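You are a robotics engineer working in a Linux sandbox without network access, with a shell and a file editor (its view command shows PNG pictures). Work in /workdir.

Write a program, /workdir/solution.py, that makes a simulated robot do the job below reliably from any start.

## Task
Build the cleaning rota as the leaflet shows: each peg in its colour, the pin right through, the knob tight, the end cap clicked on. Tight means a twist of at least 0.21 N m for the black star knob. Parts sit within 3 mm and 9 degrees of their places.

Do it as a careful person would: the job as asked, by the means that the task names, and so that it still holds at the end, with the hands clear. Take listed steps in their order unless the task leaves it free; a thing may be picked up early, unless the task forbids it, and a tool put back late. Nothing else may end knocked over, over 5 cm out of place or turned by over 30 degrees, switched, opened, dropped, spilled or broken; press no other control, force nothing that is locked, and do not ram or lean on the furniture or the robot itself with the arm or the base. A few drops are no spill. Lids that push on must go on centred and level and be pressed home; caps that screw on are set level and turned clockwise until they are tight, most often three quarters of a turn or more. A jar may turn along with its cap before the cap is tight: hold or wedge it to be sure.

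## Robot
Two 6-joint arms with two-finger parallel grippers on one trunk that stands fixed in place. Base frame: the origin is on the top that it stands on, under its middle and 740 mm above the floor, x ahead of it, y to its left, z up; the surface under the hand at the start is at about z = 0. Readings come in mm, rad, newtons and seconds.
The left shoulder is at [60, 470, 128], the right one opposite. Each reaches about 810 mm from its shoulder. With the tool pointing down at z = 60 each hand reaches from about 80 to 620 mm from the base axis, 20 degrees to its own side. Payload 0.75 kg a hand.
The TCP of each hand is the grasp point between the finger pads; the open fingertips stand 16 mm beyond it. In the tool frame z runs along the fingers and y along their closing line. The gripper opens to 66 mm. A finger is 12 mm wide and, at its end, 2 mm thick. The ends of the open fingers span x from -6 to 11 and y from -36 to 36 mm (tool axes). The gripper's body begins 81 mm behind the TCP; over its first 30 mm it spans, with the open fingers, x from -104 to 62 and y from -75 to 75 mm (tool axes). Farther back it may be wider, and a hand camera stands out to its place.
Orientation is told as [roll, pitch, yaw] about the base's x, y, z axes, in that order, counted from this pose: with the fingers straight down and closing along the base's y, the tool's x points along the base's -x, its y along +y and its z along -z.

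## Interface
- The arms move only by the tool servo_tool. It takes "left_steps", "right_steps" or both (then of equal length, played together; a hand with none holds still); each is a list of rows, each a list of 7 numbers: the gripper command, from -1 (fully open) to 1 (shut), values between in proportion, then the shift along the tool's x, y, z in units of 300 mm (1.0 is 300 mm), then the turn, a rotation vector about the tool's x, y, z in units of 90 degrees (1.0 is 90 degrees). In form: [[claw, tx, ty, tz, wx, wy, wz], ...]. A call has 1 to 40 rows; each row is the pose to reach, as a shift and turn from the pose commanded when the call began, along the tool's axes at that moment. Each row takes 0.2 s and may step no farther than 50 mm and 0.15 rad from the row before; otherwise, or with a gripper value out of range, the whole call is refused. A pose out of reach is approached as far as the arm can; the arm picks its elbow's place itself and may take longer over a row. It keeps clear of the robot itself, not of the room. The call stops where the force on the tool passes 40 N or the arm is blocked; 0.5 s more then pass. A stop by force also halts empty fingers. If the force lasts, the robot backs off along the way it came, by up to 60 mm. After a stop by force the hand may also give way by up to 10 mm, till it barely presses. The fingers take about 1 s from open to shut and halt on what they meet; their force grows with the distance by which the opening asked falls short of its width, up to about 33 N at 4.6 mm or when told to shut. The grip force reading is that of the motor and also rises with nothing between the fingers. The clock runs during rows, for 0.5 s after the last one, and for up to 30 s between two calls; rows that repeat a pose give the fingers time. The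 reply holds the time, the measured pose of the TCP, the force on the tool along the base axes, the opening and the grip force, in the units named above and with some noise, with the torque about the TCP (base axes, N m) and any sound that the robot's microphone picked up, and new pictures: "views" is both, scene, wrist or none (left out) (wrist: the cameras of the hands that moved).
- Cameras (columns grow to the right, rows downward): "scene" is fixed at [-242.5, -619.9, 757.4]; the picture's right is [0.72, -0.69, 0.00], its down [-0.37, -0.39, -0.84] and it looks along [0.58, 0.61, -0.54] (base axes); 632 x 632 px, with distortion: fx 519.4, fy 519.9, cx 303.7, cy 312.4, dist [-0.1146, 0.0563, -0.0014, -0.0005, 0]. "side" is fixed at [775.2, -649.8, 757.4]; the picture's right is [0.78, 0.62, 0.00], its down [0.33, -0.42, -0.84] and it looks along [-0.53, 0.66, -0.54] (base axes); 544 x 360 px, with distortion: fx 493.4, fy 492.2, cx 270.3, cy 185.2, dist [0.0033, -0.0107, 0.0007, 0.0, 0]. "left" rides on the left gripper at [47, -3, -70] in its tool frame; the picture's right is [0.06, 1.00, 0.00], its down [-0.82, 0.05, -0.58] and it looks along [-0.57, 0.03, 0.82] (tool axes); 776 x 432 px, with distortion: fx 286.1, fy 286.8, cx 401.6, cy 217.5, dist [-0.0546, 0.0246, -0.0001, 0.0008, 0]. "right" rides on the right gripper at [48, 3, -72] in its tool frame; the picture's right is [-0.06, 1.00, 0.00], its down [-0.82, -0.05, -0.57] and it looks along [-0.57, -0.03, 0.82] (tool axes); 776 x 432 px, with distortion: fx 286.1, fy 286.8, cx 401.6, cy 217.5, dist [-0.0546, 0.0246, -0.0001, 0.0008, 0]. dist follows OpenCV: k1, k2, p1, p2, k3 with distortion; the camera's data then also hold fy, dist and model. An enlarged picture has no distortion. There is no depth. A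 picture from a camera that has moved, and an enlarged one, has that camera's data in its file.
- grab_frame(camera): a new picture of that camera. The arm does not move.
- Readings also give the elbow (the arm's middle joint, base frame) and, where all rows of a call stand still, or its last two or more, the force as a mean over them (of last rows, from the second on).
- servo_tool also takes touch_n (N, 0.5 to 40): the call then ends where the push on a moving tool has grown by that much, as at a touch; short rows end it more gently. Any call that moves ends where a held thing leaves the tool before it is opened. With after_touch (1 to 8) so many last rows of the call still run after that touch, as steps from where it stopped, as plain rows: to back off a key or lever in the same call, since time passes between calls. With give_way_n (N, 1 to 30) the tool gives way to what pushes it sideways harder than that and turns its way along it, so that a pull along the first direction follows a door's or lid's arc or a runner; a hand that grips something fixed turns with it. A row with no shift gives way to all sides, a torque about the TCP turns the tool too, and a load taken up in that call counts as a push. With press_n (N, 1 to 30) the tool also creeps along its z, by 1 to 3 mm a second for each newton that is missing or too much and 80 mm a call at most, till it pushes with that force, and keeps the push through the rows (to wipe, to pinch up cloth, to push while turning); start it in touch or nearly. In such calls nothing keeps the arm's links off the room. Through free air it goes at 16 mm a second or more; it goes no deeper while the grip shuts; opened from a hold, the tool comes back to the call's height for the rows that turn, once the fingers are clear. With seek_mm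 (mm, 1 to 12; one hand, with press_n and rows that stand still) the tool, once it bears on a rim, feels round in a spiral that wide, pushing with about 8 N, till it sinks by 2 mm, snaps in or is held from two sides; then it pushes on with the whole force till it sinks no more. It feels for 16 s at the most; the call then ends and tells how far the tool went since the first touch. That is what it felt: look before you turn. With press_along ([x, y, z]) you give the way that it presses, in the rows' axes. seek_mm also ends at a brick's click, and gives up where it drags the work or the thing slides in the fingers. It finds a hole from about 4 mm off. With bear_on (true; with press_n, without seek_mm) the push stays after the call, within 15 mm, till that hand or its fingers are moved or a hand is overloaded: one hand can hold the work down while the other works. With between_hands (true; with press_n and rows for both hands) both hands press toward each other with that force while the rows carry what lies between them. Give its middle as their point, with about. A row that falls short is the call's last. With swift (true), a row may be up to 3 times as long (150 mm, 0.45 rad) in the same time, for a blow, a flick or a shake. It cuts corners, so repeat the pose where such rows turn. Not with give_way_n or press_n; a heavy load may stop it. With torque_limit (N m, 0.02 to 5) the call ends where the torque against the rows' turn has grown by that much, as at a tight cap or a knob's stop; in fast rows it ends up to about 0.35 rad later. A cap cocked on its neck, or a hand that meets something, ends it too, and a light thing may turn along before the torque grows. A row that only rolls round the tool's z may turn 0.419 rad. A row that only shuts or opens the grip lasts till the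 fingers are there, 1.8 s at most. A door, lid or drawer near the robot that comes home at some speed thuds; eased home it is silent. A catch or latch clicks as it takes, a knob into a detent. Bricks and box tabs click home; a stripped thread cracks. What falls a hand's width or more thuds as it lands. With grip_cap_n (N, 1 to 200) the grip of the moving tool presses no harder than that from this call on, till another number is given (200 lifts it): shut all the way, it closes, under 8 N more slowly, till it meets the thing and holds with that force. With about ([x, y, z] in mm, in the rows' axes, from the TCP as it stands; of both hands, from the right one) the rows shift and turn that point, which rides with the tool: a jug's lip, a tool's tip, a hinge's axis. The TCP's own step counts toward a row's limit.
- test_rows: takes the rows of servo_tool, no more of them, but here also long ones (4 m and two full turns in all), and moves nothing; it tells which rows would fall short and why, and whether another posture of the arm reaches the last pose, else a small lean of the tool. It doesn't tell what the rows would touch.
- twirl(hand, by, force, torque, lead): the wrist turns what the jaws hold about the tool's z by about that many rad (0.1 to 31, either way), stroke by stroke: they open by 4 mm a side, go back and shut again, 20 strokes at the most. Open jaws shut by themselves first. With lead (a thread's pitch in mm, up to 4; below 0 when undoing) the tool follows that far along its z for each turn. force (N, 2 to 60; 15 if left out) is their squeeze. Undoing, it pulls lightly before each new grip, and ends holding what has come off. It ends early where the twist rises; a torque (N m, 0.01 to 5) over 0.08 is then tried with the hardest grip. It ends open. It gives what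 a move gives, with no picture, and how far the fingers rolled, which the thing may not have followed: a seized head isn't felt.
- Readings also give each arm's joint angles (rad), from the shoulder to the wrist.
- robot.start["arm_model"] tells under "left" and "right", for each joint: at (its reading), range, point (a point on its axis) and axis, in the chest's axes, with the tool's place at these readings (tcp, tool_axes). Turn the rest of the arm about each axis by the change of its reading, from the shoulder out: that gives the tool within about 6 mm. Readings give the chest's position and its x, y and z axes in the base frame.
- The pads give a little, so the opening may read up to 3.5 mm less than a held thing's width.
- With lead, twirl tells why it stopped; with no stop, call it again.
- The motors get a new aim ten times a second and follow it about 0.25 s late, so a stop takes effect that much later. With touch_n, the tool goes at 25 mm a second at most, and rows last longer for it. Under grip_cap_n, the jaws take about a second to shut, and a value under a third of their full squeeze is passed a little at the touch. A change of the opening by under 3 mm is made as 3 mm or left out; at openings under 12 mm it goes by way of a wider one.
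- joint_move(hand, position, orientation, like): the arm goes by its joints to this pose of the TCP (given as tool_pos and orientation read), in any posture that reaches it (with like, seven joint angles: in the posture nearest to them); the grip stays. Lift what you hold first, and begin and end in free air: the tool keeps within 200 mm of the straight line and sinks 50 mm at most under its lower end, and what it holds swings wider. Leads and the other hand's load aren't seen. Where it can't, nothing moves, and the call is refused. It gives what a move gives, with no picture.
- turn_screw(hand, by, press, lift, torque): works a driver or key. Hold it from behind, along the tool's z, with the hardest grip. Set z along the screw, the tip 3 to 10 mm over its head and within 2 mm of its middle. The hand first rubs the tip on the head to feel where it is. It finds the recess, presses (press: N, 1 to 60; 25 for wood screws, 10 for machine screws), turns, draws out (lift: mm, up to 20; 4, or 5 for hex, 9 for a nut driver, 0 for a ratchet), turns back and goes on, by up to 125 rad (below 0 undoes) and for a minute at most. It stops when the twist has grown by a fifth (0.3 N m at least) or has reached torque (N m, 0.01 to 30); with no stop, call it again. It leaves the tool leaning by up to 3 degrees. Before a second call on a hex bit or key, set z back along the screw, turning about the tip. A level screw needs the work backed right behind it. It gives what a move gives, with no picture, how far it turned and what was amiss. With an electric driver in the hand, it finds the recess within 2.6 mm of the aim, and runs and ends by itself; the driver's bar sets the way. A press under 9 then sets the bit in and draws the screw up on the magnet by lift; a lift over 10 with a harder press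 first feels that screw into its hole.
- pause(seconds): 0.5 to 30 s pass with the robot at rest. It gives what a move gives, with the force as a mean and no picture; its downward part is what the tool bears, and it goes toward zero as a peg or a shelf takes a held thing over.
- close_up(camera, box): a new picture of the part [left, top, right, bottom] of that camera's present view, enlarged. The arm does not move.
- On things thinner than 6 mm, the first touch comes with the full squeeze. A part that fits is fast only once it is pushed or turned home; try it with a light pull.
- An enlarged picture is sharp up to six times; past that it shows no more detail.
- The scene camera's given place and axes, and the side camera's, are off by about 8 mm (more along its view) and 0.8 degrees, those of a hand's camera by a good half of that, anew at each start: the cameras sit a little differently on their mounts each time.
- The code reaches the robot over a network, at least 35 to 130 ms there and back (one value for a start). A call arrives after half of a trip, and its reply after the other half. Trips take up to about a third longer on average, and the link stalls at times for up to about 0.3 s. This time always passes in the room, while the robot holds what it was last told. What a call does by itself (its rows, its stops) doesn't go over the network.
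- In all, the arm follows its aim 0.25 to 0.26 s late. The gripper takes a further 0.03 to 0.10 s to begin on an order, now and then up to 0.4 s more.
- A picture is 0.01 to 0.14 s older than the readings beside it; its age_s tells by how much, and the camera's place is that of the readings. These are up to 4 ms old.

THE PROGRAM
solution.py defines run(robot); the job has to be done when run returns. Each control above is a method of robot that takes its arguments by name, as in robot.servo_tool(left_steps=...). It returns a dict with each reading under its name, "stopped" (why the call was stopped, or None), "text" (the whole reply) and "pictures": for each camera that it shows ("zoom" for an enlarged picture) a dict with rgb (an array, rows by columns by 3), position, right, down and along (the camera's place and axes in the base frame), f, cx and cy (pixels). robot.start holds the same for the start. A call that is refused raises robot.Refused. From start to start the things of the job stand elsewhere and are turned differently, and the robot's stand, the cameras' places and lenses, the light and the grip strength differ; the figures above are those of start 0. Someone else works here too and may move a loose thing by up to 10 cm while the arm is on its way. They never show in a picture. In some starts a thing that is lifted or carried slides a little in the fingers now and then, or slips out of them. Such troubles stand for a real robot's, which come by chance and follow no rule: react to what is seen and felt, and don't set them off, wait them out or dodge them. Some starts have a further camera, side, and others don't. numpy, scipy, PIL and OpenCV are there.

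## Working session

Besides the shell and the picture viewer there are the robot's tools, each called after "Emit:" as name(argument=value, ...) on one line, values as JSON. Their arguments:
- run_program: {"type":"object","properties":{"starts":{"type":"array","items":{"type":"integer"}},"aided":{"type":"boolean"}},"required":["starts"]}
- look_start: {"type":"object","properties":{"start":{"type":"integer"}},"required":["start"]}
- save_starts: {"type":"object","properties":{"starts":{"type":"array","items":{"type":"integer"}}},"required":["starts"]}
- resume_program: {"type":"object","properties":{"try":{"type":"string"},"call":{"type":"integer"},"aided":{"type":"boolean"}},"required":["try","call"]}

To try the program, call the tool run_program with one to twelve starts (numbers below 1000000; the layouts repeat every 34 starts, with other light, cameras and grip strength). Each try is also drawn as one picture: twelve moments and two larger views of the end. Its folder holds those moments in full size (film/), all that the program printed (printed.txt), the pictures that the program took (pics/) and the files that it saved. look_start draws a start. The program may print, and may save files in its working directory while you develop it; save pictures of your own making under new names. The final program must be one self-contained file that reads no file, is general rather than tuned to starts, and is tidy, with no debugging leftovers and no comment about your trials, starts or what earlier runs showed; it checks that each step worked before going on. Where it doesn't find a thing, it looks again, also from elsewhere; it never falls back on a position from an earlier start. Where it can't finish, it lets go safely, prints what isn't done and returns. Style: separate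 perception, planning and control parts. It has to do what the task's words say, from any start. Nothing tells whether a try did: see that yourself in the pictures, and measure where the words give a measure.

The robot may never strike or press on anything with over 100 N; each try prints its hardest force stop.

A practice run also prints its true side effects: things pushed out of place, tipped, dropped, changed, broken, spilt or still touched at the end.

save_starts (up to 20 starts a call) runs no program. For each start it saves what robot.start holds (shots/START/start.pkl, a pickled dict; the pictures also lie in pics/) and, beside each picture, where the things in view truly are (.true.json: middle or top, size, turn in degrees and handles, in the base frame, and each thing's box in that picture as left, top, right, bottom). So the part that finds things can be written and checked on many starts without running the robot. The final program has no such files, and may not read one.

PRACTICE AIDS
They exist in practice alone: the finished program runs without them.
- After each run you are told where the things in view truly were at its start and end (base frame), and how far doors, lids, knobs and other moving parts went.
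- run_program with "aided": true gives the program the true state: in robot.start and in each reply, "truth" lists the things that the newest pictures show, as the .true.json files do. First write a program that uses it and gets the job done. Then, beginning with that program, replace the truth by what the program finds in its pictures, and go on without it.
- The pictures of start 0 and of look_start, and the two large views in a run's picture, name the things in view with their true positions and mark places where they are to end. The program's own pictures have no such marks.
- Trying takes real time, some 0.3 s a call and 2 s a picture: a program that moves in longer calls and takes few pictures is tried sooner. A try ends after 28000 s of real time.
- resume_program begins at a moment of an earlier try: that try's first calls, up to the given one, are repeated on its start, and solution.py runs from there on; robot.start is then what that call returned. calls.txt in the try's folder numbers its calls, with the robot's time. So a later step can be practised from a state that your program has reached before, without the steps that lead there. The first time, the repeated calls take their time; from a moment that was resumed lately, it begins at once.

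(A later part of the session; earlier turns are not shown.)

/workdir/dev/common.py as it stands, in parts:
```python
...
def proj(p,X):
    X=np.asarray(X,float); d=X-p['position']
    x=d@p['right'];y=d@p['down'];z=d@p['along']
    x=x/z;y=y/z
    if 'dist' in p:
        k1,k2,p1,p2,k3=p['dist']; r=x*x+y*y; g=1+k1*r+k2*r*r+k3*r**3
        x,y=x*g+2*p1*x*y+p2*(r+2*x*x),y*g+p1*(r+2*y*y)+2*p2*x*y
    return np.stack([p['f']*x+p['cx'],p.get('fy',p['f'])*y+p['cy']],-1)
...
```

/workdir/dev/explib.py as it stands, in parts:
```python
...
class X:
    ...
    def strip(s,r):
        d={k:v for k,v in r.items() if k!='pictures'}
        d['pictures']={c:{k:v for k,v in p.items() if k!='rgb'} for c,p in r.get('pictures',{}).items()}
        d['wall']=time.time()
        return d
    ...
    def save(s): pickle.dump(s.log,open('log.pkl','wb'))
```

View /tmp/a.png

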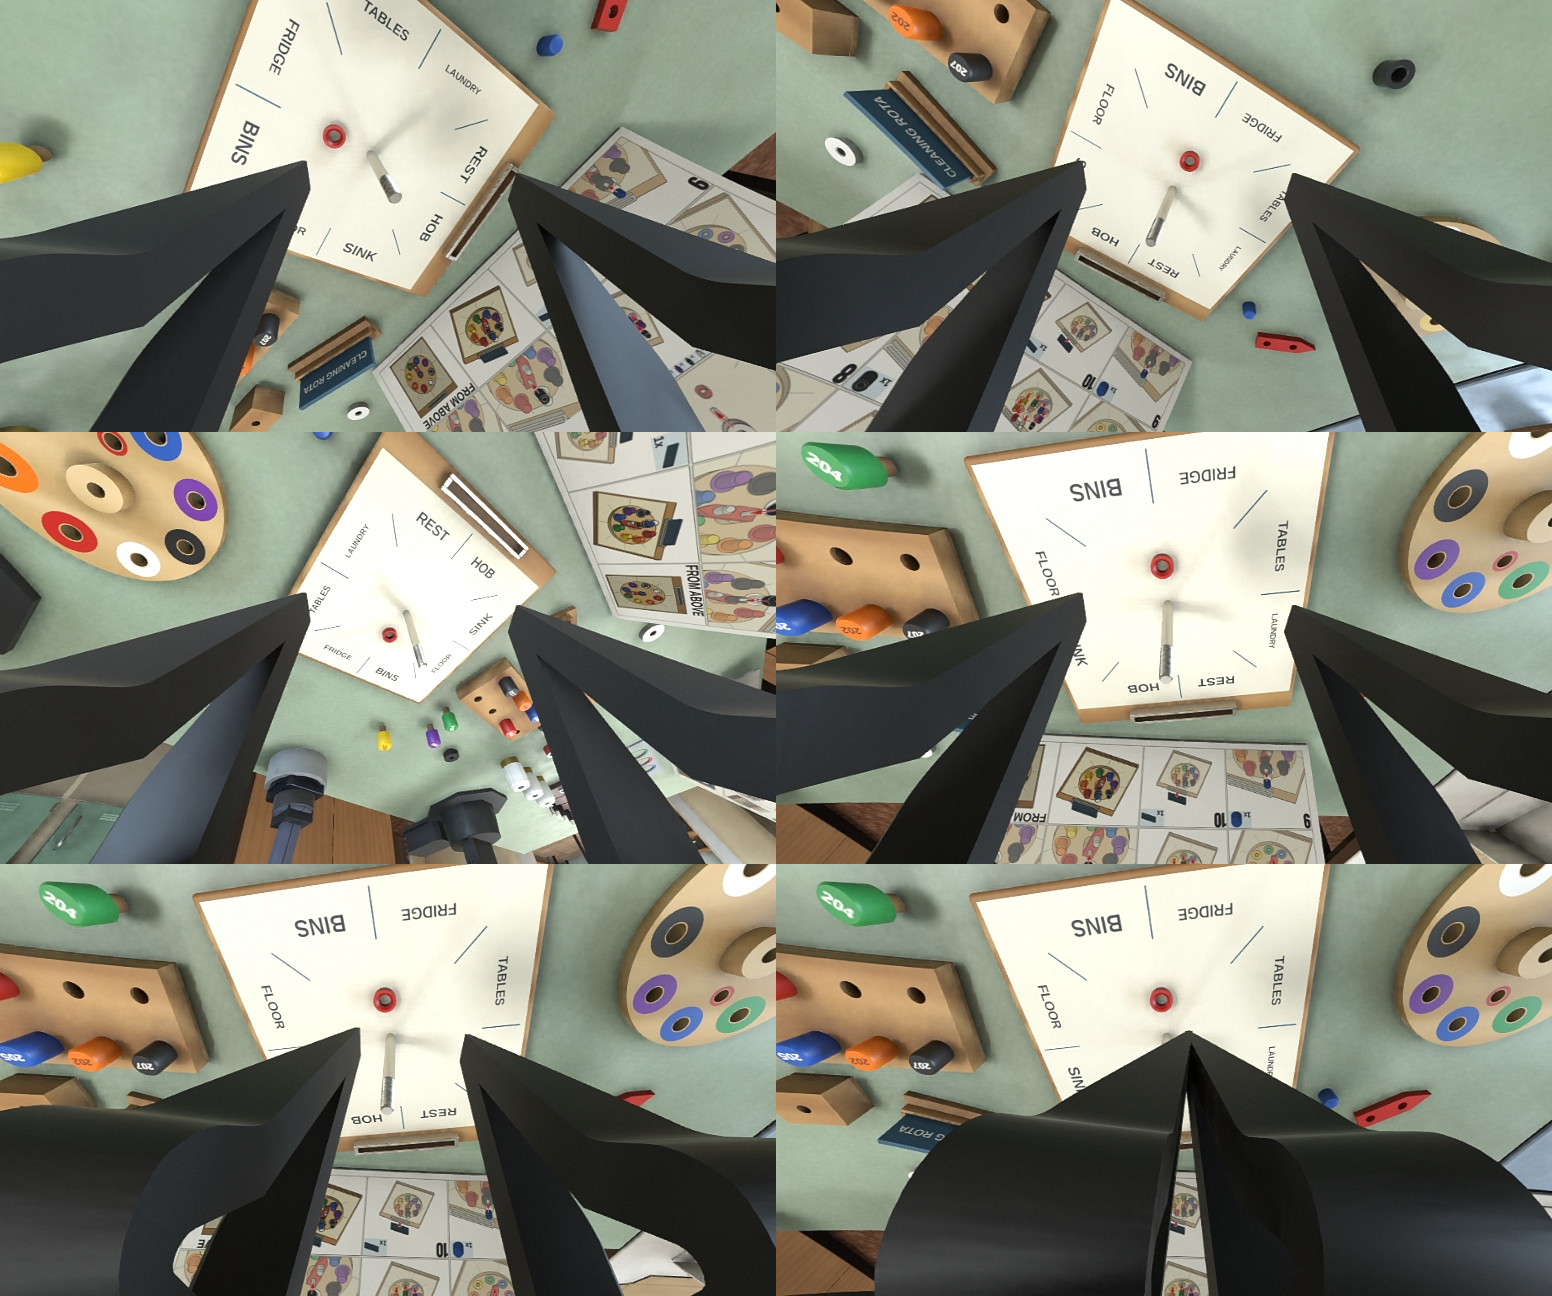

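```bash
cd /workdir/dev; cat > ba0.py <<'EOF'
import sys
from common import *
from scipy.spatial.transform import Rotation as Rot
from scipy.optimize import least_squares
import scipy.sparse as sp, scipy.sparse.linalg as spl
run=sys.argv[1]
L=pickle.load(open(f'../runs/{run}/log.pkl','rb'))
fs=sorted(glob.glob(f'../runs/{run}/pics/*_left.png'))
V=[l for l in L if 'left' in l[2]['pictures']]
V=V[:-7]; fs=fs[:-7]
sift=cv2.SIFT_create(contrastThreshold=0.03,enable_precise_upscale=True)
mask=np.full((432,776),255,np.uint8)
cv2.fillPoly(mask,[np.array([[0,222],[318,148],[322,200],[236,432],[0,432]]),np.array([[776,240],[490,155],[480,210],[590,432],[776,432]])],0)
F=[]
for f,l in zip(fs,V):
    p=l[2]['pictures']['left']; im=cv2.imread(f,0)
    k,d=sift.detectAndCompute(im,mask)
    uv=np.array([a.pt for a in k]); K=np.array([[p['f'],0,p['cx']],[0,p['fy'],p['cy']],[0,0,1]])
    n=cv2.undistortPointsIter(uv[:,None]+float(sys.argv[2]),K,p['dist'],None,None,(3,30,1e-9))[:,0]
    R=Rot.from_matrix(np.c_[p['right'],p['down'],p['along']]).as_matrix()
    F.append(dict(n=n,d=d,R=R,c=p['position'].copy(),sz=np.array([a.size for a in k])))
par={}
def find(a):
    while par.setdefault(a,a)!=a: a=par[a]
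    return a
bf=cv2.BFMatcher()
pairs=[(i,j) for i in range(30) for j in range(i)]+[(i,29) for i in range(30,len(F))]
for i,j in pairs:
    m=[a for a,b in bf.knnMatch(F[i]['d'],F[j]['d'],2) if a.distance<0.7*b.distance and F[i]['sz'][a.queryIdx]<12]
    if len(m)<15: continue
    A=np.array([F[i]['n'][a.queryIdx] for a in m]);B=np.array([F[j]['n'][a.trainIdx] for a in m])
    if i>=30: ok=np.linalg.norm(A-B,axis=1)<0.12
    else:
        E,ok=cv2.findEssentialMat(A,B,np.eye(3),cv2.RANSAC,0.999,1/286); ok=ok.ravel()
    for a,o in zip(m,ok):
        if o: par[find((i,a.queryIdx))]=find((j,a.trainIdx))
tr={}
for a in list(par): tr.setdefault(find(a),[]).append(a)
obs=[];P=[]
for t in tr.values():
    if len({a[0] for a in t})<len(t) or sum(a[0]<30 for a in t)<3: continue
    A=np.zeros((3,3));b=np.zeros(3)
    for i,k in t:
        if i>=30: continue
        d=F[i]['R']@np.r_[F[i]['n'][k],1];d/=np.linalg.norm(d);M=np.eye(3)-np.outer(d,d);A+=M;b+=M@F[i]['c']
    if np.linalg.eigvalsh(A)[0]<0.02: continue
    for i,k in t: obs.append((i,len(P),*F[i]['n'][k]))
    P.append(np.linalg.solve(A,b))
obs=np.array(obs);P=np.array(P);ci=obs[:,0].astype(int);pi=obs[:,1].astype(int);N=len(F)
R=np.array([f['R'] for f in F]);C=np.array([f['c'] for f in F]);C0=C.copy()
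def skew(v):
    S=np.zeros(v.shape+(3,));S[...,0,1]=-v[...,2];S[...,0,2]=v[...,1];S[...,1,0]=v[...,2];S[...,1,2]=-v[...,0];S[...,2,0]=-v[...,1];S[...,2,1]=v[...,0];return S
for it in range(40):
    d=P[pi]-C[ci];q=np.einsum('nji,nj->ni',R[ci],d);r=(q[:,:2]/q[:,2:]-obs[:,2:])*286
    s=max(0.4,10*0.7**it);w=1/np.sqrt(1+(r**2).sum(1)/s**2)*(q[:,2]>30)
    D=np.zeros((len(q),2,3));D[:,0,0]=D[:,1,1]=1;D[:,:,2]=-q[:,:2]/q[:,2:];D*=(286*w/q[:,2])[:,None,None]
    JP=D@R[ci].transpose(0,2,1);J=np.concatenate([-JP,JP@skew(d),JP],2)
    cols=np.c_[ci[:,None]*6+np.arange(6),6*N+pi[:,None]*3+np.arange(3)]
    Js=sp.csr_matrix((J.ravel(),(np.repeat(np.arange(2*len(q)),9),np.repeat(cols,2,0).ravel())))
    lam=np.r_[np.tile([1e-3]*3+[1]*3,N),np.full(3*len(P),1e-5)]
    g=Js.T@(r*w[:,None]).ravel(); g[:6*N]+=np.c_[1e-3*(C-C0),0*C].ravel()
    dx=-spl.spsolve((Js.T@Js+sp.diags(lam)).tocsc(),g)
    dc=dx[:6*N].reshape(N,6);C+=dc[:,:3];R=Rot.from_rotvec(dc[:,3:]).as_matrix()@R;P+=dx[6*N:].reshape(-1,3)
e=np.linalg.norm(r,axis=1)
print(run,len(P),len(obs),'median px',np.median(e),np.median(e[ci<30]),np.bincount(ci[e<1])[:32])
pickle.dump(dict(R=R,C=C,P=P,V=V,cnt=np.bincount(ci[e<1])),open(f'ba_{run}.pkl','wb'))
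EOF
for s in 0 2 5; do python3 ba0.py 004_start$s 0; done
cat > fit0.py <<'EOF'
import sys
from common import *
from scipy.spatial.transform import Rotation as Rot
from scipy.optimize import least_squares
np.set_printoptions(precision=2,suppress=True,linewidth=170)
JI=[0,1,3,4,5,6]
def mk(m):
    at=np.array(m['at'])[JI];pt=np.array(m['point'])[JI]+[0,0,128];ax=np.array(m['axis'])[JI];ax/=np.linalg.norm(ax,axis=1)[:,None]
    p0=np.array(m['tcp'])+[0,0,128];R0=Rot.from_matrix(np.array(m['tool_axes']).T).as_matrix()
    def fk(q):
        R=np.eye(3);t=np.zeros(3);A=[];O=[]
        for j in range(6):
            A.append(R@ax[j]);O.append(R@pt[j]+t)
            Q=Rot.from_rotvec(ax[j]*(q[j]-at[j])).as_matrix();t=t+R@(pt[j]-Q@pt[j]);R=R@Q
        return R@p0+t,R@R0,np.array(A),np.array(O)
    return fk
def grav(fk,q):
    p,R,A,O=fk(q)
    ms=[(0.79,1,O[1]+0.7*(O[2]-O[1])),(0.32,2,O[2]+0.35*(O[4]-O[2])),(0.41,3,O[2]+0.85*(O[4]-O[2])),(0.115,4,O[4]+R[:,2]*45),(0.25,5,O[4]+R[:,2]*110),(0.42,5,O[4]+R[:,2]*94-R[:,0]*34),(0.17,5,O[4]+R[:,2]*150)]
    return np.array([sum(m*9.81e-3*np.cross(c-O[j],[0,0,-1])@A[j] for m,k,c in ms if k>=j) for j in range(6)])
if __name__=='__main__':
  for s in (0,2,5):
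    B=pickle.load(open(f'ba_004_start{s}.pkl','rb'));V=B['V']
    fk=mk(V[0][2]['arm_model']['left'])
    Q=np.array([np.array(l[2]['left_joint angles'])[JI] for l in V])
    TP=np.array([l[2]['left_tool_pos'] for l in V]);TR=np.array([Rot.from_euler('xyz',l[2]['left_orientation']).as_matrix()@np.diag([-1,1,-1.]) for l in V])
    pc=[l[2]['pictures']['left'] for l in V];CP=np.array([p['position'] for p in pc]);CR=np.array([Rot.from_matrix(np.c_[p['right'],p['down'],p['along']]).as_matrix() for p in pc])
    mt=np.einsum('nji,nj->ni',TR,CP-TP).mean(0);mR=Rot.from_matrix(TR.transpose(0,2,1)@CR).mean().as_matrix()
    e=np.array([fk(q)[0] for q in Q])-TP;print('fk-read',e.mean(0),e.std(0),'mount',mt,np.einsum('nji,nj->ni',TR,CP-TP).std(0))
    G=np.array([grav(fk,q) for q in Q])
    dQ=np.sign(np.diff(Q,axis=0,prepend=Q[:1]))
    def res(x,full=False):
        out=[];Rg=Rot.from_rotvec(x[0:3]/57.3).as_matrix()
        for i in (range(len(Q)) if full else range(1,30)):
            p,R,A,O=fk(Q[i]+(x[13:19]+x[19:25]*G[i]+x[25:31]*np.tanh(G[i]/0.05)+x[31:37]*dQ[i])/57.3)
            c=p+R@(mt+x[7:10]);Rc=R@Rot.from_rotvec(x[10:13]/57.3).as_matrix()@mR
            ct=(1+x[6]/100)*Rg@(B['C'][i]-B['C'][29])+B['C'][29]+x[3:6]
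            out.append(np.r_[ct-c,Rot.from_matrix(Rg@B['R'][i]@Rc.T).as_rotvec()*57.3*(1 if full else 4)]*(1 if full else B['cnt'][i]>30))
        if full: return np.array(out)
        return np.r_[np.ravel(out),x*W]
    for name,on in (('offs',19),('grav',25),('play',31),('dir',37)):
        W=np.r_[np.full(7,0.01),np.full(3,0.1),np.full(3,0.5),np.full(24,0.1)];W[on:]=1e3
        x=least_squares(res,np.zeros(37),loss='soft_l1').x
        r=res(x,True)[1:30][B['cnt'][1:30]>30]
        print(s,name,'rms',r.std(0),'\n   g',x[:7],'m',x[7:13],'\n   off',x[13:19],'k',x[19:25],'play',x[25:31],'dir',x[31:])
EOF
python3 fit0.py
```

```text
004_start0 970 14876 median px 0.17675473538064193 0.21874063506216698 [156 229 219 144 144 151  97 148 157 212 171 190 189  76  42 156 139 200
 212 153 155 170 100 146 205 224 145 168 179 227 133 136]
004_start2 674 10145 median px 0.14242907979980388 0.18755953735798808 [177 163 166 127 109  85  54 124 124 140 103 103 105  26  29  62  96 108
 152 115 134  96  56 120 175 156  72 103 131 142  96 107]
004_start5 757 14092 median px 0.13531953373186584 0.19078888118199233 [216 197 254 164 156 112  85 148 155 216 171 140 134  76  54 131 124 195
 232 159 158 116  72 146 190 238 167 138 136 176 124 137]
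fk-read [-0.02  0.09  0.08] [0.26 0.23 0.24] mount [ 46.44  -2.99 -71.16] [0.24 0.24 0.14]
0 offs rms [0.51 0.45 0.41 0.12 0.1  0.14] 
   g [ 0.04  0.64 -0.12 -9.42  1.2  10.03  5.56] m [ 8.71  0.21 -8.72 -0.26  0.25 -0.02] 
   off [ 0.07 -0.1  -0.25 -0.48  0.81  0.11] k [-0. -0.  0.  0. -0.  0.] play [ 0. -0. -0.  0.  0.  0.] dir [-0. -0. -0. -0. -0. -0.]
0 grav rms [0.51 0.46 0.37 0.11 0.1  0.14] 
   g [ 0.19  1.09 -0.03 -9.48  1.39  7.44  5.71] m [ 8.59  0.26 -7.5  -0.25  0.27 -0.03] 
   off [-0.01  0.1  -0.35 -0.47  0.85  0.1 ] k [0.   0.02 0.06 0.97 0.18 2.18] play [-0.  0. -0.  0.  0.  0.] dir [-0. -0. -0. -0. -0. -0.]
0 play rms [0.5  0.46 0.37 0.1  0.1  0.14] 
   g [ 0.2   1.14 -0.08 -9.62  1.29  7.17  5.73] m [ 8.59  0.26 -7.42 -0.25  0.28 -0.03] 
   off [ 0.04  0.05 -0.17 -0.46  0.84  0.1 ] k [ 0.    0.03  0.06  0.87 -0.    0.52] play [ 0.    0.05 -0.17  0.03  0.03  0.1 ] dir [-0. -0. -0. -0. -0. -0.]
0 dir rms [0.41 0.37 0.36 0.1  0.1  0.12] 
   g [ 0.2   1.13 -0.01 -9.16  1.56  5.57  5.53] m [ 8.43  0.24 -7.87 -0.26  0.3  -0.02] 
   off [-0.05  0.07 -0.19 -0.46  0.41  0.08] k [-0.    0.03  0.16  0.59 -0.17  0.16] play [ 0.    0.07 -0.19  0.03  0.03  0.01] dir [-0.05 -0.02 -0.02 -0.05 -0.03 -0.11]
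fk-read [-0.08 -0.08 -0.05] [0.26 0.25 0.34] mount [ 47.39  -2.67 -72.43] [0.21 0.23 0.15]
2 offs rms [0.94 0.71 0.58 0.14 0.2  0.33] 
   g [-0.37 -0.63  1.82 -4.54 -3.29  8.8  -0.59] m [-0.33 -3.04  4.19  0.04 -0.05  0.01] 
   off [ 0.71 -0.85 -1.37 -0.64  2.19  2.15] k [-0. -0.  0.  0.  0.  0.] play [ 0. -0. -0.  0.  0.  0.] dir [-0. -0.  0. -0. -0. -0.]
2 grav rms [0.93 0.72 0.55 0.14 0.19 0.32] 
   g [ 0.28 -0.09  1.63 -5.28 -4.51  2.15 -0.5 ] m [-0.75 -3.02  6.3   0.05 -0.02  0.01] 
   off [ 0.9  -0.13 -1.22 -0.62  2.33  2.15] k [-0.   -0.01 -0.03  0.97  0.38  4.51] play [-0. -0. -0.  0.  0.  0.] dir [-0. -0.  0. -0. -0. -0.]
2 play rms [0.94 0.72 0.55 0.14 0.19 0.32] 
   g [ 0.28 -0.09  1.55 -5.81 -4.72  2.46 -0.5 ] m [-0.73 -3.02  6.2   0.05 -0.02  0.01] 
   off [ 0.98 -0.07 -0.66 -0.62  2.37  2.15] k [-0.   -0.01 -0.02  0.85  0.38  1.01] play [ 0.   -0.07 -0.66  0.02 -0.    0.23] dir [-0. -0.  0. -0. -0. -0.]
2 dir rms [0.63 0.53 0.55 0.12 0.17 0.14] 
   g [ 0.26 -0.26  1.99 -1.3  -3.42 -3.25 -0.66] m [-0.58 -3.01  4.74  0.02 -0.01  0.02] 
   off [ 0.44 -0.12 -0.33 -0.71  0.95  2.07] k [-0.    0.02  0.11  0.53  0.94  0.45] play [ 0.   -0.12 -0.33 -0.01 -0.11  0.06] dir [-0.1  -0.13 -0.14 -0.11 -0.09 -0.33]
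fk-read [-0.07  0.04  0.1 ] [0.24 0.21 0.27] mount [ 47.49  -2.55 -72.63] [0.23 0.25 0.16]
5 offs rms [0.29 0.26 0.34 0.08 0.09 0.06] 
   g [-0.94 -0.68  1.24  7.59 -9.03 -5.51 -3.89] m [-6.73 -1.56  6.13  0.41 -0.57 -0.02] 
   off [-0.2  -0.06  0.08  1.99 -2.13  1.91] k [-0. -0. -0.  0. -0.  0.] play [-0. -0.  0.  0. -0.  0.] dir [ 0. -0.  0. -0. -0. -0.]
5 grav rms [0.3  0.26 0.33 0.07 0.09 0.06] 
   g [-0.8  -0.49  1.27  7.53 -8.81 -7.05 -3.86] m [-6.81 -1.54  6.63  0.4  -0.56 -0.02] 
   off [-0.23 -0.    0.34  1.99 -2.13  1.9 ] k [-0.    0.01 -0.04  0.38  0.05  0.64] play [-0. -0.  0.  0.  0.  0.] dir [ 0. -0.  0. -0. -0. -0.]
5 play rms [0.3  0.26 0.32 0.07 0.08 0.06] 
   g [-0.75 -0.41  1.2   7.21 -8.96 -7.72 -3.83] m [-6.81 -1.54  6.81  0.4  -0.55 -0.02] 
   off [-0.17  0.01  0.17  1.99 -2.14  1.9 ] k [-0.    0.02 -0.03  0.12 -0.23  0.34] play [-0.    0.01  0.17  0.06  0.04  0.02] dir [ 0. -0.  0. -0. -0. -0.]
5 dir rms [0.28 0.27 0.31 0.08 0.07 0.05] 
   g [-0.84 -0.54  1.16  7.12 -9.06 -7.16 -3.94] m [-6.88 -1.55  6.7   0.39 -0.56 -0.02] 
   off [-0.12 -0.05  0.04  1.98 -2.2   1.91] k [ 0.    0.02  0.04 -0.06 -0.4   0.2 ] play [ 0.   -0.05  0.04  0.05  0.04  0.01] dir [ 0.01 -0.02 -0.01 -0.02 -0.03 -0.03]
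```

```bash
cd /workdir/dev; cat > fit1.py <<'EOF'
from fit0 import *
def ik(fk,p,R,q):
    q=q.copy()
    for _ in range(12):
        p1,R1,A,O=fk(q);e=np.r_[p-p1,Rot.from_matrix(R@R1.T).as_rotvec()]
        q+=np.linalg.solve(np.r_[np.cross(A,p1-O).T,A.T],e)
    return q
if __name__=='__main__':
  for s in (0,2,5):
    B=pickle.load(open(f'ba_004_start{s}.pkl','rb'));V=B['V']
    fk=mk(V[0][2]['arm_model']['left'])
    Q=np.array([np.array(l[2]['left_joint angles'])[JI] for l in V])
    best=min((np.abs(Q/g-np.round(Q/g)).mean(),g) for g in np.linspace(0.0015,0.002,20001));g=best[1];print(s,'grid',best,2*np.pi/g, np.array(V[0][2]['arm_model']['left']['at'])[JI]/g)
    Qg=np.round(Q/g)*g
    TP=np.array([l[2]['left_tool_pos'] for l in V]);TR=np.array([Rot.from_euler('xyz',l[2]['left_orientation']).as_matrix()@np.diag([-1,1,-1.]) for l in V])
    print(' fk(grid)-read',(np.array([fk(q)[0] for q in Qg])-TP).std(0))
    pc=[l[2]['pictures']['left'] for l in V];CP=np.array([p['position'] for p in pc]);CR=np.array([Rot.from_matrix(np.c_[p['right'],p['down'],p['along']]).as_matrix() for p in pc])
    mt=np.einsum('nji,nj->ni',TR,CP-TP).mean(0);mR=Rot.from_matrix(TR.transpose(0,2,1)@CR).mean().as_matrix()
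    print(' mount',mt,np.round(mR.T,4).tolist())
    Qc=np.array([ik(fk,c-R@mR.T@mt,R@mR.T,q) for c,R,q in zip(CP,CR,Q)])
    print(' Qc-Qg mrad std',(Qc-Qg).std(0)*1e3,'max',np.abs(Qc-Qg).max(0)*1e3)
    # commanded pose
    p,R=fk(np.array(V[0][2]['arm_model']['left']['at'])[JI])[:2];Cm=[Q[0]]
    for l,q in zip(V[1:],Q[1:]):
        r=np.array(l[1]['left_steps'][-1]);p=p+R@r[1:4]*300;R=R@Rot.from_rotvec(r[4:]*np.pi/2).as_matrix();Cm.append(ik(fk,p,R,q))
    Cm=np.array(Cm)
    if s==2:
      for i in list(range(1,12))+list(range(27,52)): print(i,np.round((Cm[i]-Cm[i-1])*1e3).astype(int),np.round((Cm[i]-Qc[i])*1e3,1))
    d=(Cm-Qc)[1:29]*1e3;sg=np.diff(Cm,axis=0)[:28]
    for j in range(6): print('  joint',j,'+',d[sg[:,j]>0.04,j].mean().round(1),d[sg[:,j]>0.04,j].std().round(1),'-',d[sg[:,j]<-0.04,j].mean().round(1),d[sg[:,j]<-0.04,j].std().round(1))
EOF
python3 fit1.py
```

```text
0 grid (np.float64(0.15420677906564922), np.float64(0.0017453)) 3600.0603375806945 [ 118.9   -99.7   815.91   -1.3  1090.52  117.3 ]
 fk(grid)-read [0.24 0.2  0.22]
 mount [ 46.44  -2.99 -71.16] [[0.0603, 0.9982, 0.0006], [-0.8164, 0.0497, -0.5754], [-0.5743, 0.0343, 0.8179]]
 Qc-Qg mrad std [0.85 0.63 0.64 0.49 0.79 0.78] max [2.1  2.3  2.2  1.75 2.16 1.96]
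  joint 0 + 1.9 2.4 - -2.9 3.6
  joint 1 + 5.5 2.5 - -6.7 6.2
  joint 2 + 4.5 4.4 - -9.4 4.2
  joint 3 + 4.7 3.3 - -0.3 2.8
  joint 4 + 7.2 2.7 - -2.6 2.9
  joint 5 + 3.4 2.4 - -6.1 3.8
2 grid (np.float64(0.12985168858422175), np.float64(0.0017454)) 3599.854077678232 [ 542.98  325.59  362.08    0.3  1121.75  539.18]
 fk(grid)-read [0.26 0.22 0.29]
 mount [ 47.39  -2.67 -72.43] [[0.06, 0.9982, -0.0001], [-0.8161, 0.049, -0.5758], [-0.5748, 0.0346, 0.8176]]
 Qc-Qg mrad std [0.6  0.97 1.43 0.74 0.94 0.59] max [ 2.09  6.21 10.31  2.3   5.86  2.17]
1 [  89 -194  589 -205 -253 -824] [ 2.1 -9.9 -6.9 -5.   5.7 -9.4]
2 [  41   52 -168  127  120  537] [ -0.9  15.1 -15.3   6.    7.2   2.7]
3 [-219   81  -53  272  -34  342] [  3.5  11.7 -10.4   0.6  -2.7   4.2]
4 [ 177 -380  530 -100 -499  641] [  2.  -11.    5.1  -0.5  -1.1   7.2]
5 [-208   61  -95   95   32  286] [ -0.4  10.4 -11.3   5.8   4.5   3.6]
6 [ 33  69 -47  -5  27 418] [ 4.3 11.8 -9.2 -3.5  2.6  5.7]
7 [ 111 -116   80  -95  -30 -563] [  2.5 -13.9   6.2  -4.4  -1.8  -3.2]
8 [ -239   128  -133   288   277 -1011] [ -0.3  13.1 -12.6   0.5   7.2  -5.2]
9 [ 301   64 -128 -484  242 -467] [ 1.  12.9 -7.9 -4.1  7.6 -6.7]
10 [-174 -149  164   28 -133 -846] [ 0.  -8.6 -2.4  3.1  5.3 -1.3]
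11 [  98  122  -54 -172 -187 -393] [ 2.7  6.  -2.  -2.2 -7.7 -2.9]
27 [ -36 -174   75 -159  -95 -557] [ -0.4 -13.1   2.7  -5.   -1.2  -6.6]
28 [ 207  125 -147 -203   -8 -312] [  2.3  13.3 -13.1  -4.3  -0.2  -6.6]
29 [ -5  27 -72  -2  61  -5] [ -125.9   118.8  -419.8  -254.4   276.2 -2552.1]
30 [3 0 1 0 0 3] [ -122.8   119.7  -420.2  -254.6   276.1 -2548.8]
31 [3 0 1 0 0 3] [ -119.6   120.2  -419.   -254.8   275.5 -2545.5]
32 [3 0 1 0 0 3] [ -115.2   120.8  -418.3  -254.9   275.3 -2540.8]
33 [3 0 1 0 0 3] [ -107.8   121.2  -416.3  -255.4   273.6 -2533.3]
34 [3 0 1 0 0 3] [ -101.1   122.   -415.1  -255.2   273.2 -2526.5]
35 [3 0 1 0 0 3] [  -95.8   122.9  -411.   -255.7   272.7 -2520.2]
36 [3 0 1 0 0 3] [  -87.    122.2  -404.1  -255.9   270.5 -2511.5]
37 [3 0 1 0 0 3] [  -81.3   122.8  -402.   -256.2   269.  -2505.4]
38 [-3  0 -1  0  0 -3] [  -84.6   122.3  -402.1  -256.2   269.2 -2508.9]
39 [-3  0 -1  0  0 -3] [  -87.9   121.7  -402.3  -256.2   269.2 -2512.4]
40 [-3  0 -1  0  0 -3] [  -94.5   122.3  -404.3  -256.3   270.1 -2518.7]
41 [-3  0 -1  0  0 -3] [ -102.5   122.1  -406.5  -256.1   269.8 -2526.9]
42 [-3  0 -1  0  0 -3] [ -107.3   120.8  -408.3  -255.9   269.8 -2532.3]
43 [-3  0 -1  0  0 -3] [ -113.1   122.2  -415.3  -256.8   271.7 -2538.7]
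44 [-3  0 -1  0  0 -3] [ -117.6   121.8  -418.3  -257.4   271.3 -2543.5]
45 [-3  0 -1  0  0 -3] [ -125.8   121.5  -421.3  -257.7   272.2 -2551.6]
46 [-3  0 -1  0  0 -3] [ -130.    123.6  -427.5  -257.5   274.9 -2556.2]
47 [-3  0 -1  0  0 -3] [ -134.7   125.7  -429.7  -257.3   274.8 -2561.4]
48 [-3  0 -1  0  0 -3] [ -141.8   128.7  -435.3  -257.4   277.1 -2568.3]
49 [-3  0 -1  0  0 -3] [ -147.    130.3  -439.1  -257.3   277.  -2573.6]
50 [3 0 1 0 0 3] [ -144.    130.7  -438.4  -257.4   276.8 -2570.4]
51 [3 0 1 0 0 3] [ -140.7   131.4  -437.6  -257.5   276.5 -2566.9]
  joint 0 + 0.9 1.8 - 1.3 2.0
  joint 1 + 12.2 2.5 - -10.6 7.3
  joint 2 + 1.9 5.5 - -11.2 4.9
  joint 3 + 2.0 2.5 - -3.2 2.1
  joint 4 + 7.7 3.4 - -0.4 4.7
  joint 5 + 5.9 3.5 - -5.0 2.5
5 grid (np.float64(0.14497394842297862), np.float64(0.001745375)) 3599.9056404380644 [500.39  60.   766.48  -0.1  982.57 498.29]
 fk(grid)-read [0.23 0.21 0.25]
 mount [ 47.49  -2.55 -72.63] [[0.0598, 0.9982, 0.0001], [-0.8166, 0.0489, -0.5751], [-0.5741, 0.0343, 0.8181]]
 Qc-Qg mrad std [0.71 0.88 1.   0.52 0.69 0.76] max [2.17 3.2  4.04 1.22 2.4  2.02]
  joint 0 + 4.5 2.1 - 1.6 2.6
  joint 1 + 9.2 2.4 - -5.6 7.5
  joint 2 + 3.0 7.1 - -11.8 2.7
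  joint 3 + -0.8 3.5 - -5.2 2.1
  joint 4 + 4.7 2.2 - -1.8 3.7
  joint 5 + 7.9 4.7 - -2.1 3.3
```

```bash
cd /workdir/dev; cat > fit2.py <<'EOF'
from fit1 import *
def qest(fk,r,h='left'):
    q0=np.array(r[h+'_joint angles'])[JI];g=np.pi/1800;q0=np.round(q0/g)*g
    p=np.array(r[h+'_tool_pos']);R=Rot.from_euler('xyz',np.round(np.array(r[h+'_orientation'])/g)*g).as_matrix()@np.diag([-1,1,-1.])
    p1,R1,A,O=fk(q0);e=np.r_[(p-p1)/0.12,Rot.from_matrix(R@R1.T).as_rotvec()/0.0007,np.zeros(6)]
    J=np.r_[np.cross(A,p1-O).T/0.12,A.T/0.0007,np.eye(6)/0.0005]
    d=np.linalg.lstsq(J,e,rcond=None)[0]
    return q0+d
if __name__=='__main__':
  W=np.full((1000,1500,3),255,np.uint8)
  for k,s in enumerate((0,2,5)):
    V=pickle.load(open(f'../runs/004_start{s}/log.pkl','rb'))
    fk=mk(V[0][2]['arm_model']['left'])
    p,R=fk(np.array(V[0][2]['arm_model']['left']['at'])[JI])[:2];Cm=[];Q=[]
    R=np.diag([-1,1,-1.])
    for l in V[1:]:
        if l[0]!='servo_tool' or 'left_steps' not in l[1]: continue
        q=qest(fk,l[2]);Q.append(q)
        r=np.array(l[1]['left_steps'][-1]);p=p+R@r[1:4]*300;R=R@Rot.from_rotvec(r[4:]*np.pi/2).as_matrix();Cm.append(ik(fk,p,R,q))
    Cm=np.array(Cm);Q=np.array(Q)
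    d=(Cm-Q)[1:29]*1e3;sg=np.diff(Cm,axis=0)[:28]
    print(s,V[0][2]['left_tool_pos'],V[0][2]['left_orientation'])
    for j in range(6): print('  joint',j,'+',d[sg[:,j]>0.04,j].mean().round(1),d[sg[:,j]>0.04,j].std().round(1),'-',d[sg[:,j]<-0.04,j].mean().round(1),d[sg[:,j]<-0.04,j].std().round(1))
    for j in range(6):
        for A,col in ((Cm,(255,0,0)),(Q,(0,0,255))):
            y=(A[29:102,j]-Cm[29,j])*1e3*2.5
            cv2.polylines(W,[np.c_[k*500+np.arange(len(y))*6.5,80+j*165-y].astype(np.int32)],False,col,1,cv2.LINE_AA)
  Image.fromarray(W).save('/tmp/a.png')
EOF
python3 fit2.py
```

```text
0 [343.0, 410.9, 328.9] [0.005, 0.011, -0.002]
  joint 0 + 2.0 1.5 - -3.2 3.8
  joint 1 + 3.5 2.7 - -8.2 6.2
  joint 2 + 6.7 4.6 - -7.2 4.0
  joint 3 + 7.4 2.4 - -1.1 2.7
  joint 4 + -4.1 2.3 - -14.9 2.3
  joint 5 + 4.2 2.2 - -5.1 3.9
2 [344.9, 73.6, 257.8] [0.014, 0.009, -0.005]
  joint 0 + 1.3 1.6 - 0.9 1.4
  joint 1 + 1.2 5.7 - -20.7 9.7
  joint 2 + 20.7 6.5 - 7.8 10.4
  joint 3 + 3.4 2.7 - -3.8 1.0
  joint 4 + -17.0 6.0 - -24.8 4.1
  joint 5 + 10.0 4.2 - 2.8 4.3
5 [307.2, 175.0, 258.8] [0.012, 0.009, -0.004]
  joint 0 + 3.0 1.9 - -2.1 1.7
  joint 1 + 1.3 2.0 - -12.8 7.7
  joint 2 + 15.6 6.6 - 0.7 2.6
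  joint 3 + 4.6 2.4 - -3.2 2.1
  joint 4 + -13.7 2.3 - -21.4 3.8
  joint 5 + 6.4 3.6 - -1.0 3.6
```

View /tmp/a.png

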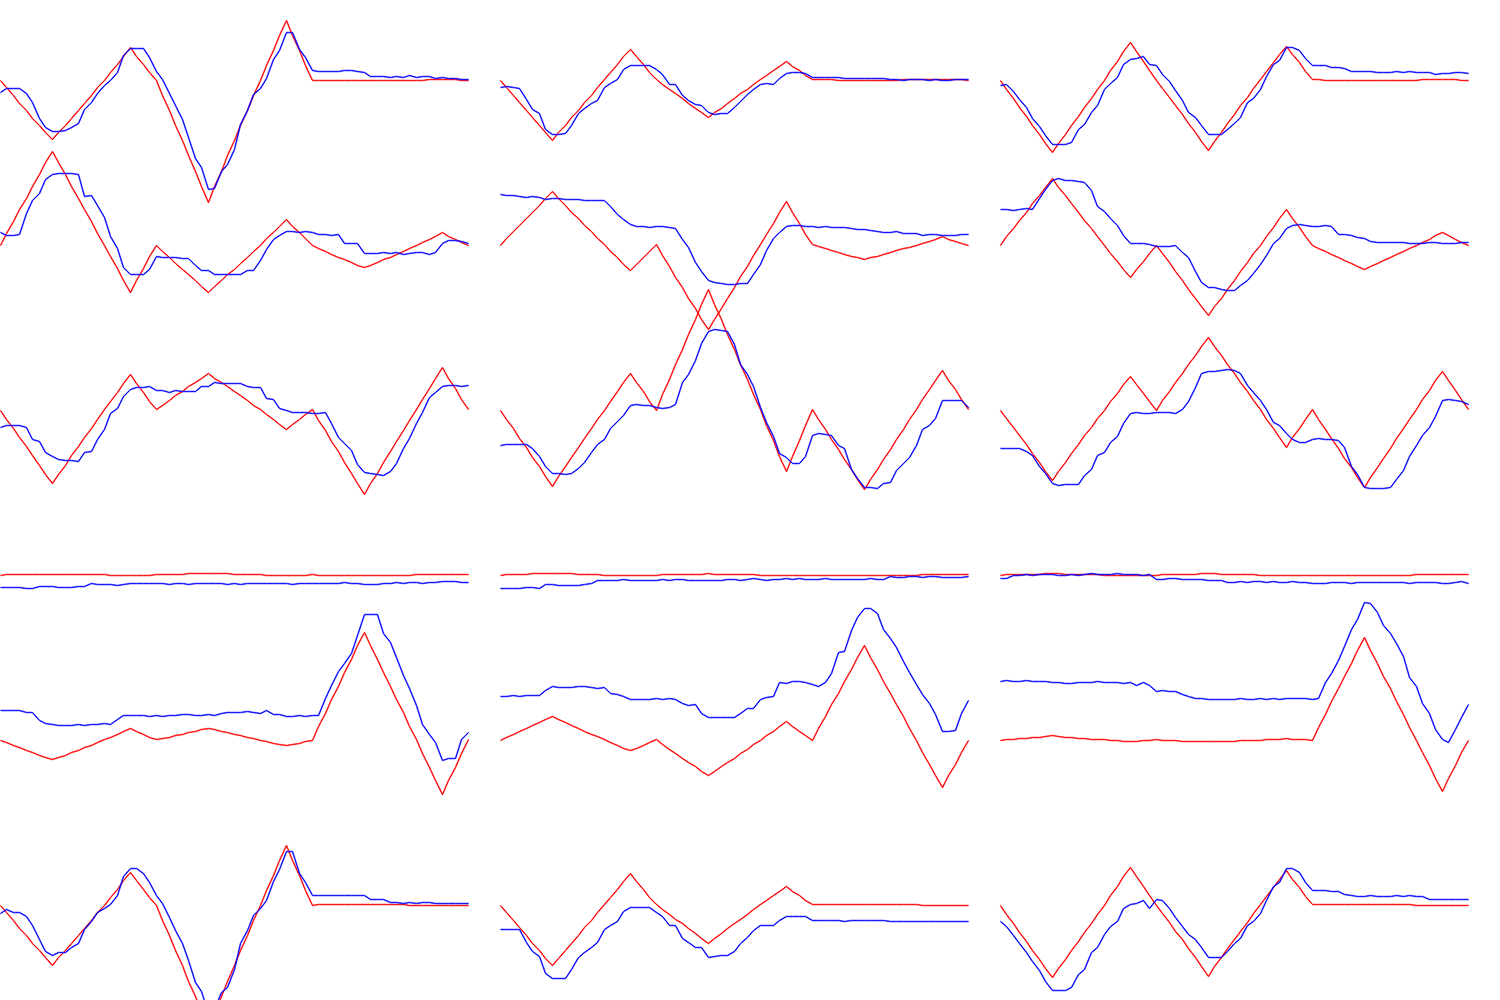

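```bash
cd /workdir/dev; cat > fit3.py <<'EOF'
from fit2 import *
W=np.full((1000,1500,3),255,np.uint8)
for k,s in enumerate((0,2,5)):
    B=pickle.load(open(f'ba_004_start{s}.pkl','rb'));V=B['V']
    fk=mk(V[0][2]['arm_model']['left'])
    Q=np.array([qest(fk,l[2]) for l in V])
    TP=np.array([fk(q)[0] for q in Q]);TR=np.array([fk(q)[1] for q in Q])
    pc=[l[2]['pictures']['left'] for l in V];CP=np.array([p['position'] for p in pc]);CR=np.array([Rot.from_matrix(np.c_[p['right'],p['down'],p['along']]).as_matrix() for p in pc])
    M=np.einsum('nji,nj->ni',TR,CP-TP);mt=M.mean(0);mR=Rot.from_matrix(TR.transpose(0,2,1)@CR).mean().as_matrix()
    print('mount noise',M.std(0),Rot.from_matrix(TR.transpose(0,2,1)@CR@mR.T).as_rotvec().std(0)*1e3)
    Qc=np.array([ik(fk,c-R@mR.T@mt,R@mR.T,q) for c,R,q in zip(CP,CR,Q)])
    print('still joints: diff std Q',np.diff(Q[80:],axis=0).std(0)*1e3,'Qc',np.diff(Qc[80:],axis=0).std(0)*1e3)
    G=np.array([grav(fk,q) for q in Q]);dQ=np.sign(np.diff(Q,axis=0,prepend=Q[:1]))
    def res(x,full=False):
        out=[];Rg=Rot.from_rotvec(x[0:3]/57.3).as_matrix()
        for i in (range(len(Q)) if full else range(1,29)):
            q=Q[i]+(x[13:19]+x[19:25]*G[i]+x[25:31]*dQ[i]*(not full))/57.3
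            p,R,A,O=fk(q);Rm=Rot.from_rotvec(x[10:13]/57.3).as_matrix()@mR
            c=p+R@(mt+x[7:10]);Rc=R@Rm
            ct=(1+x[6]/100)*Rg@(B['C'][i]-B['C'][29])+B['C'][29]+x[3:6]
            if full:
                Rt=Rg@B['R'][i]@Rm.T;out.append(ik(fk,ct-Rt@(mt+x[7:10]),Rt,q)-q)
            else: out.append(np.r_[ct-c,Rot.from_matrix(Rg@B['R'][i]@Rc.T).as_rotvec()*57.3*4]*(B['cnt'][i]>30))
        if full: return np.array(out)
        return np.r_[np.ravel(out),x*Wt]
    Wt=np.r_[np.full(7,0.01),np.full(3,0.1),np.full(3,0.5),np.full(18,0.1)]
    x=least_squares(res,np.zeros(31),loss='soft_l1').x;print(x[6:13],x[13:19],x[19:25],x[25:],res(x)[:168].reshape(-1,6).std(0))
    D=res(x,True)
    for j in range(6):
        for A,col in (((Q[29:,j]-Q[29,j])*2.5e3,(0,0,255)),(D[29:,j]*15e3,(0,160,0)),(D[29:,j]*0,(200,200,200))):
            cv2.polylines(W,[np.c_[k*500+np.arange(len(A))*6.5,80+j*165-A].astype(np.int32)],False,col,1,cv2.LINE_AA)
Image.fromarray(W).save('/tmp/a.png')
EOF
python3 fit3.py
```

```text
mount noise [0.21 0.2  0.13] [0.52 0.53 0.44]
still joints: diff std Q [0.54 1.42 3.41 0.26 5.3  0.47] Qc [0.87 1.38 3.54 0.22 5.22 0.85]
[ 5.25  8.25  0.3  -7.81 -0.27  0.29 -0.03] [-0.05  0.04 -0.38 -0.46  0.49  0.07] [ 0.    0.01  0.13  0.47 -0.   -0.69] [-0.05 -0.04 -0.03 -0.05 -0.04 -0.11] [0.37 0.41 0.35 0.37 0.35 0.46]
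mount noise [0.21 0.21 0.14] [0.57 0.6  0.36]
still joints: diff std Q [0.16 0.33 3.68 0.31 4.81 0.06] Qc [0.48 0.72 4.08 0.24 4.77 0.55]
[-0.57 -0.52 -2.94  4.99  0.   -0.    0.02] [ 0.63 -0.27 -0.48 -0.68  0.9   2.01] [ 0.    0.03  0.07  0.29 -0.06  1.06] [-0.11 -0.12 -0.12 -0.13 -0.09 -0.35] [0.66 0.45 0.49 0.4  0.66 0.54]
mount noise [0.21 0.23 0.14] [0.41 0.37 0.45]
still joints: diff std Q [0.4  0.73 3.51 0.26 5.03 0.39] Qc [0.6  0.67 3.54 0.22 5.07 0.65]
[-3.92 -6.74 -1.5   6.08  0.41 -0.57 -0.02] [-0.01 -0.06  0.3   2.   -2.28  1.89] [-0.   -0.   -0.02 -0.06 -0.2  -0.46] [-0.   -0.01 -0.01 -0.02 -0.02 -0.04] [0.21 0.25 0.16 0.26 0.22 0.19]
```

View /tmp/a.png

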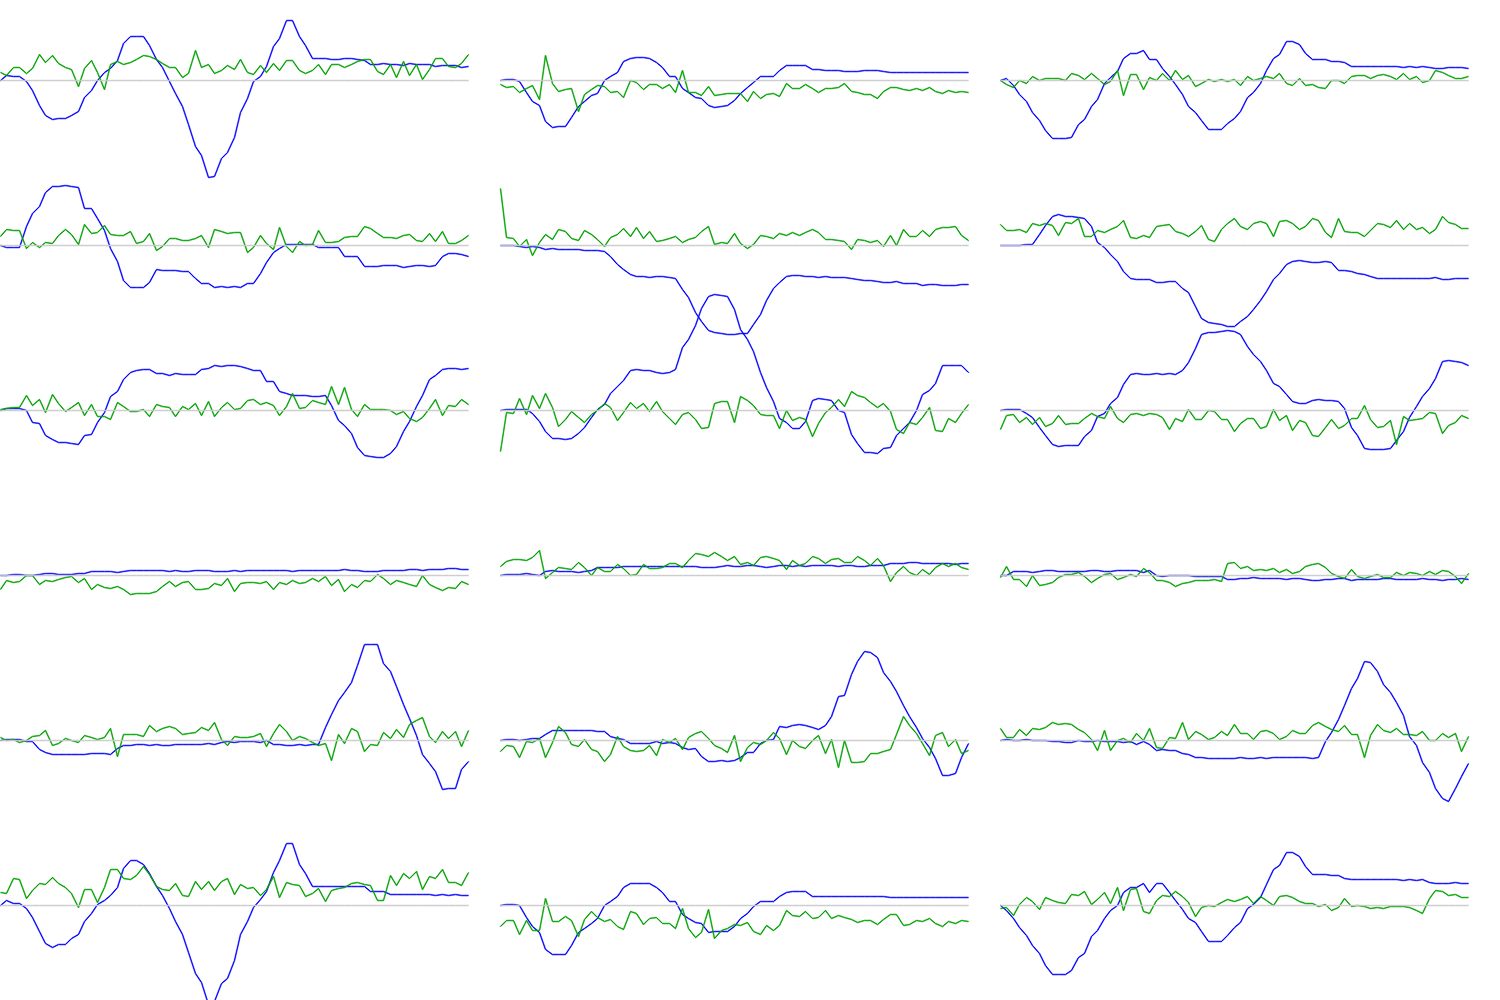

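```bash
cd /workdir/dev
cat > t1.py <<'EOF'
from fit2 import *
for s in (0,2,5):
    B=pickle.load(open(f'ba_004_start{s}.pkl','rb'));P=B['P'];V=B['V']
    fk=mk(V[0][2]['arm_model']['left'])
    Q=np.array([qest(fk,l[2]) for l in V]);TP=np.array([fk(q)[0] for q in Q]);TR=np.array([fk(q)[1] for q in Q])
    pc=[l[2]['pictures']['left'] for l in V];CP=np.array([p['position'] for p in pc]);CR=np.array([Rot.from_matrix(np.c_[p['right'],p['down'],p['along']]).as_matrix() for p in pc])
    M=np.einsum('nji,nj->ni',TR,CP-TP);mt=M.mean(0);mR=Rot.from_matrix(TR.transpose(0,2,1)@CR).mean().as_matrix()
    off=mR.T@(np.array([0,0,100])-mt)
    true=(B['C']+B['R']@off)[30:]
    RP=np.array([l[2]['left_tool_pos'] for l in V])
    for name,est in (('readings',(TP+TR[:,:,2]*100)[30:]),('campose',(CP+CR@off)[30:]),('mean',((CP+CR@off+TP+TR[:,:,2]*100)/2)[30:]),('mix',(RP+CR@mR.T@[0,0,100])[30:])):
        A=np.c_[est-est.mean(0),np.ones(len(est))];r=true-A@np.linalg.lstsq(A,true,rcond=None)[0];print(s,name,r.std(0))
    m=(P[:,2]>40)&(P[:,0]>470)&(P[:,0]<900);Z=P[m];best=(0,)
    rng=np.random.default_rng(0)
    for _ in range(500):
        a,b,c=Z[rng.choice(len(Z),3,False)];n=np.cross(b-a,c-a);n/=np.linalg.norm(n)+1e-9;k=np.abs((Z-a)@n)<3
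        if k.sum()>best[0] and abs(n).sum()>.5: best=(k.sum(),n*np.sign(n[2]),Z[k])
    print(best[0],best[1],best[2].min(0),best[2].max(0),best[2].mean(0))
EOF
python3 t1.py
```

```text
0 readings [0.11 0.1  0.11]
0 campose [0.1  0.12 0.11]
0 mean [0.09 0.09 0.09]
0 mix [0.13 0.12 0.12]
435 [-0.87  0.04  0.48] [507.45 150.71  40.33] [587.01 528.83 161.18] [544.3  349.8   90.57]
2 readings [0.16 0.14 0.15]
2 campose [0.18 0.15 0.17]
2 mean [0.15 0.12 0.15]
2 mix [0.16 0.15 0.17]
330 [-0.87  0.03  0.5 ] [ 547.27 -107.28   40.08] [626.41 287.44 165.53] [581.71  75.09  88.55]
5 readings [0.13 0.12 0.13]
5 campose [0.13 0.12 0.15]
5 mean [0.1  0.08 0.12]
5 mix [0.13 0.12 0.15]
243 [-0.86 -0.    0.52] [549.57   4.57  40.97] [622.57 402.6  159.43] [580.59 193.09  88.31]
```

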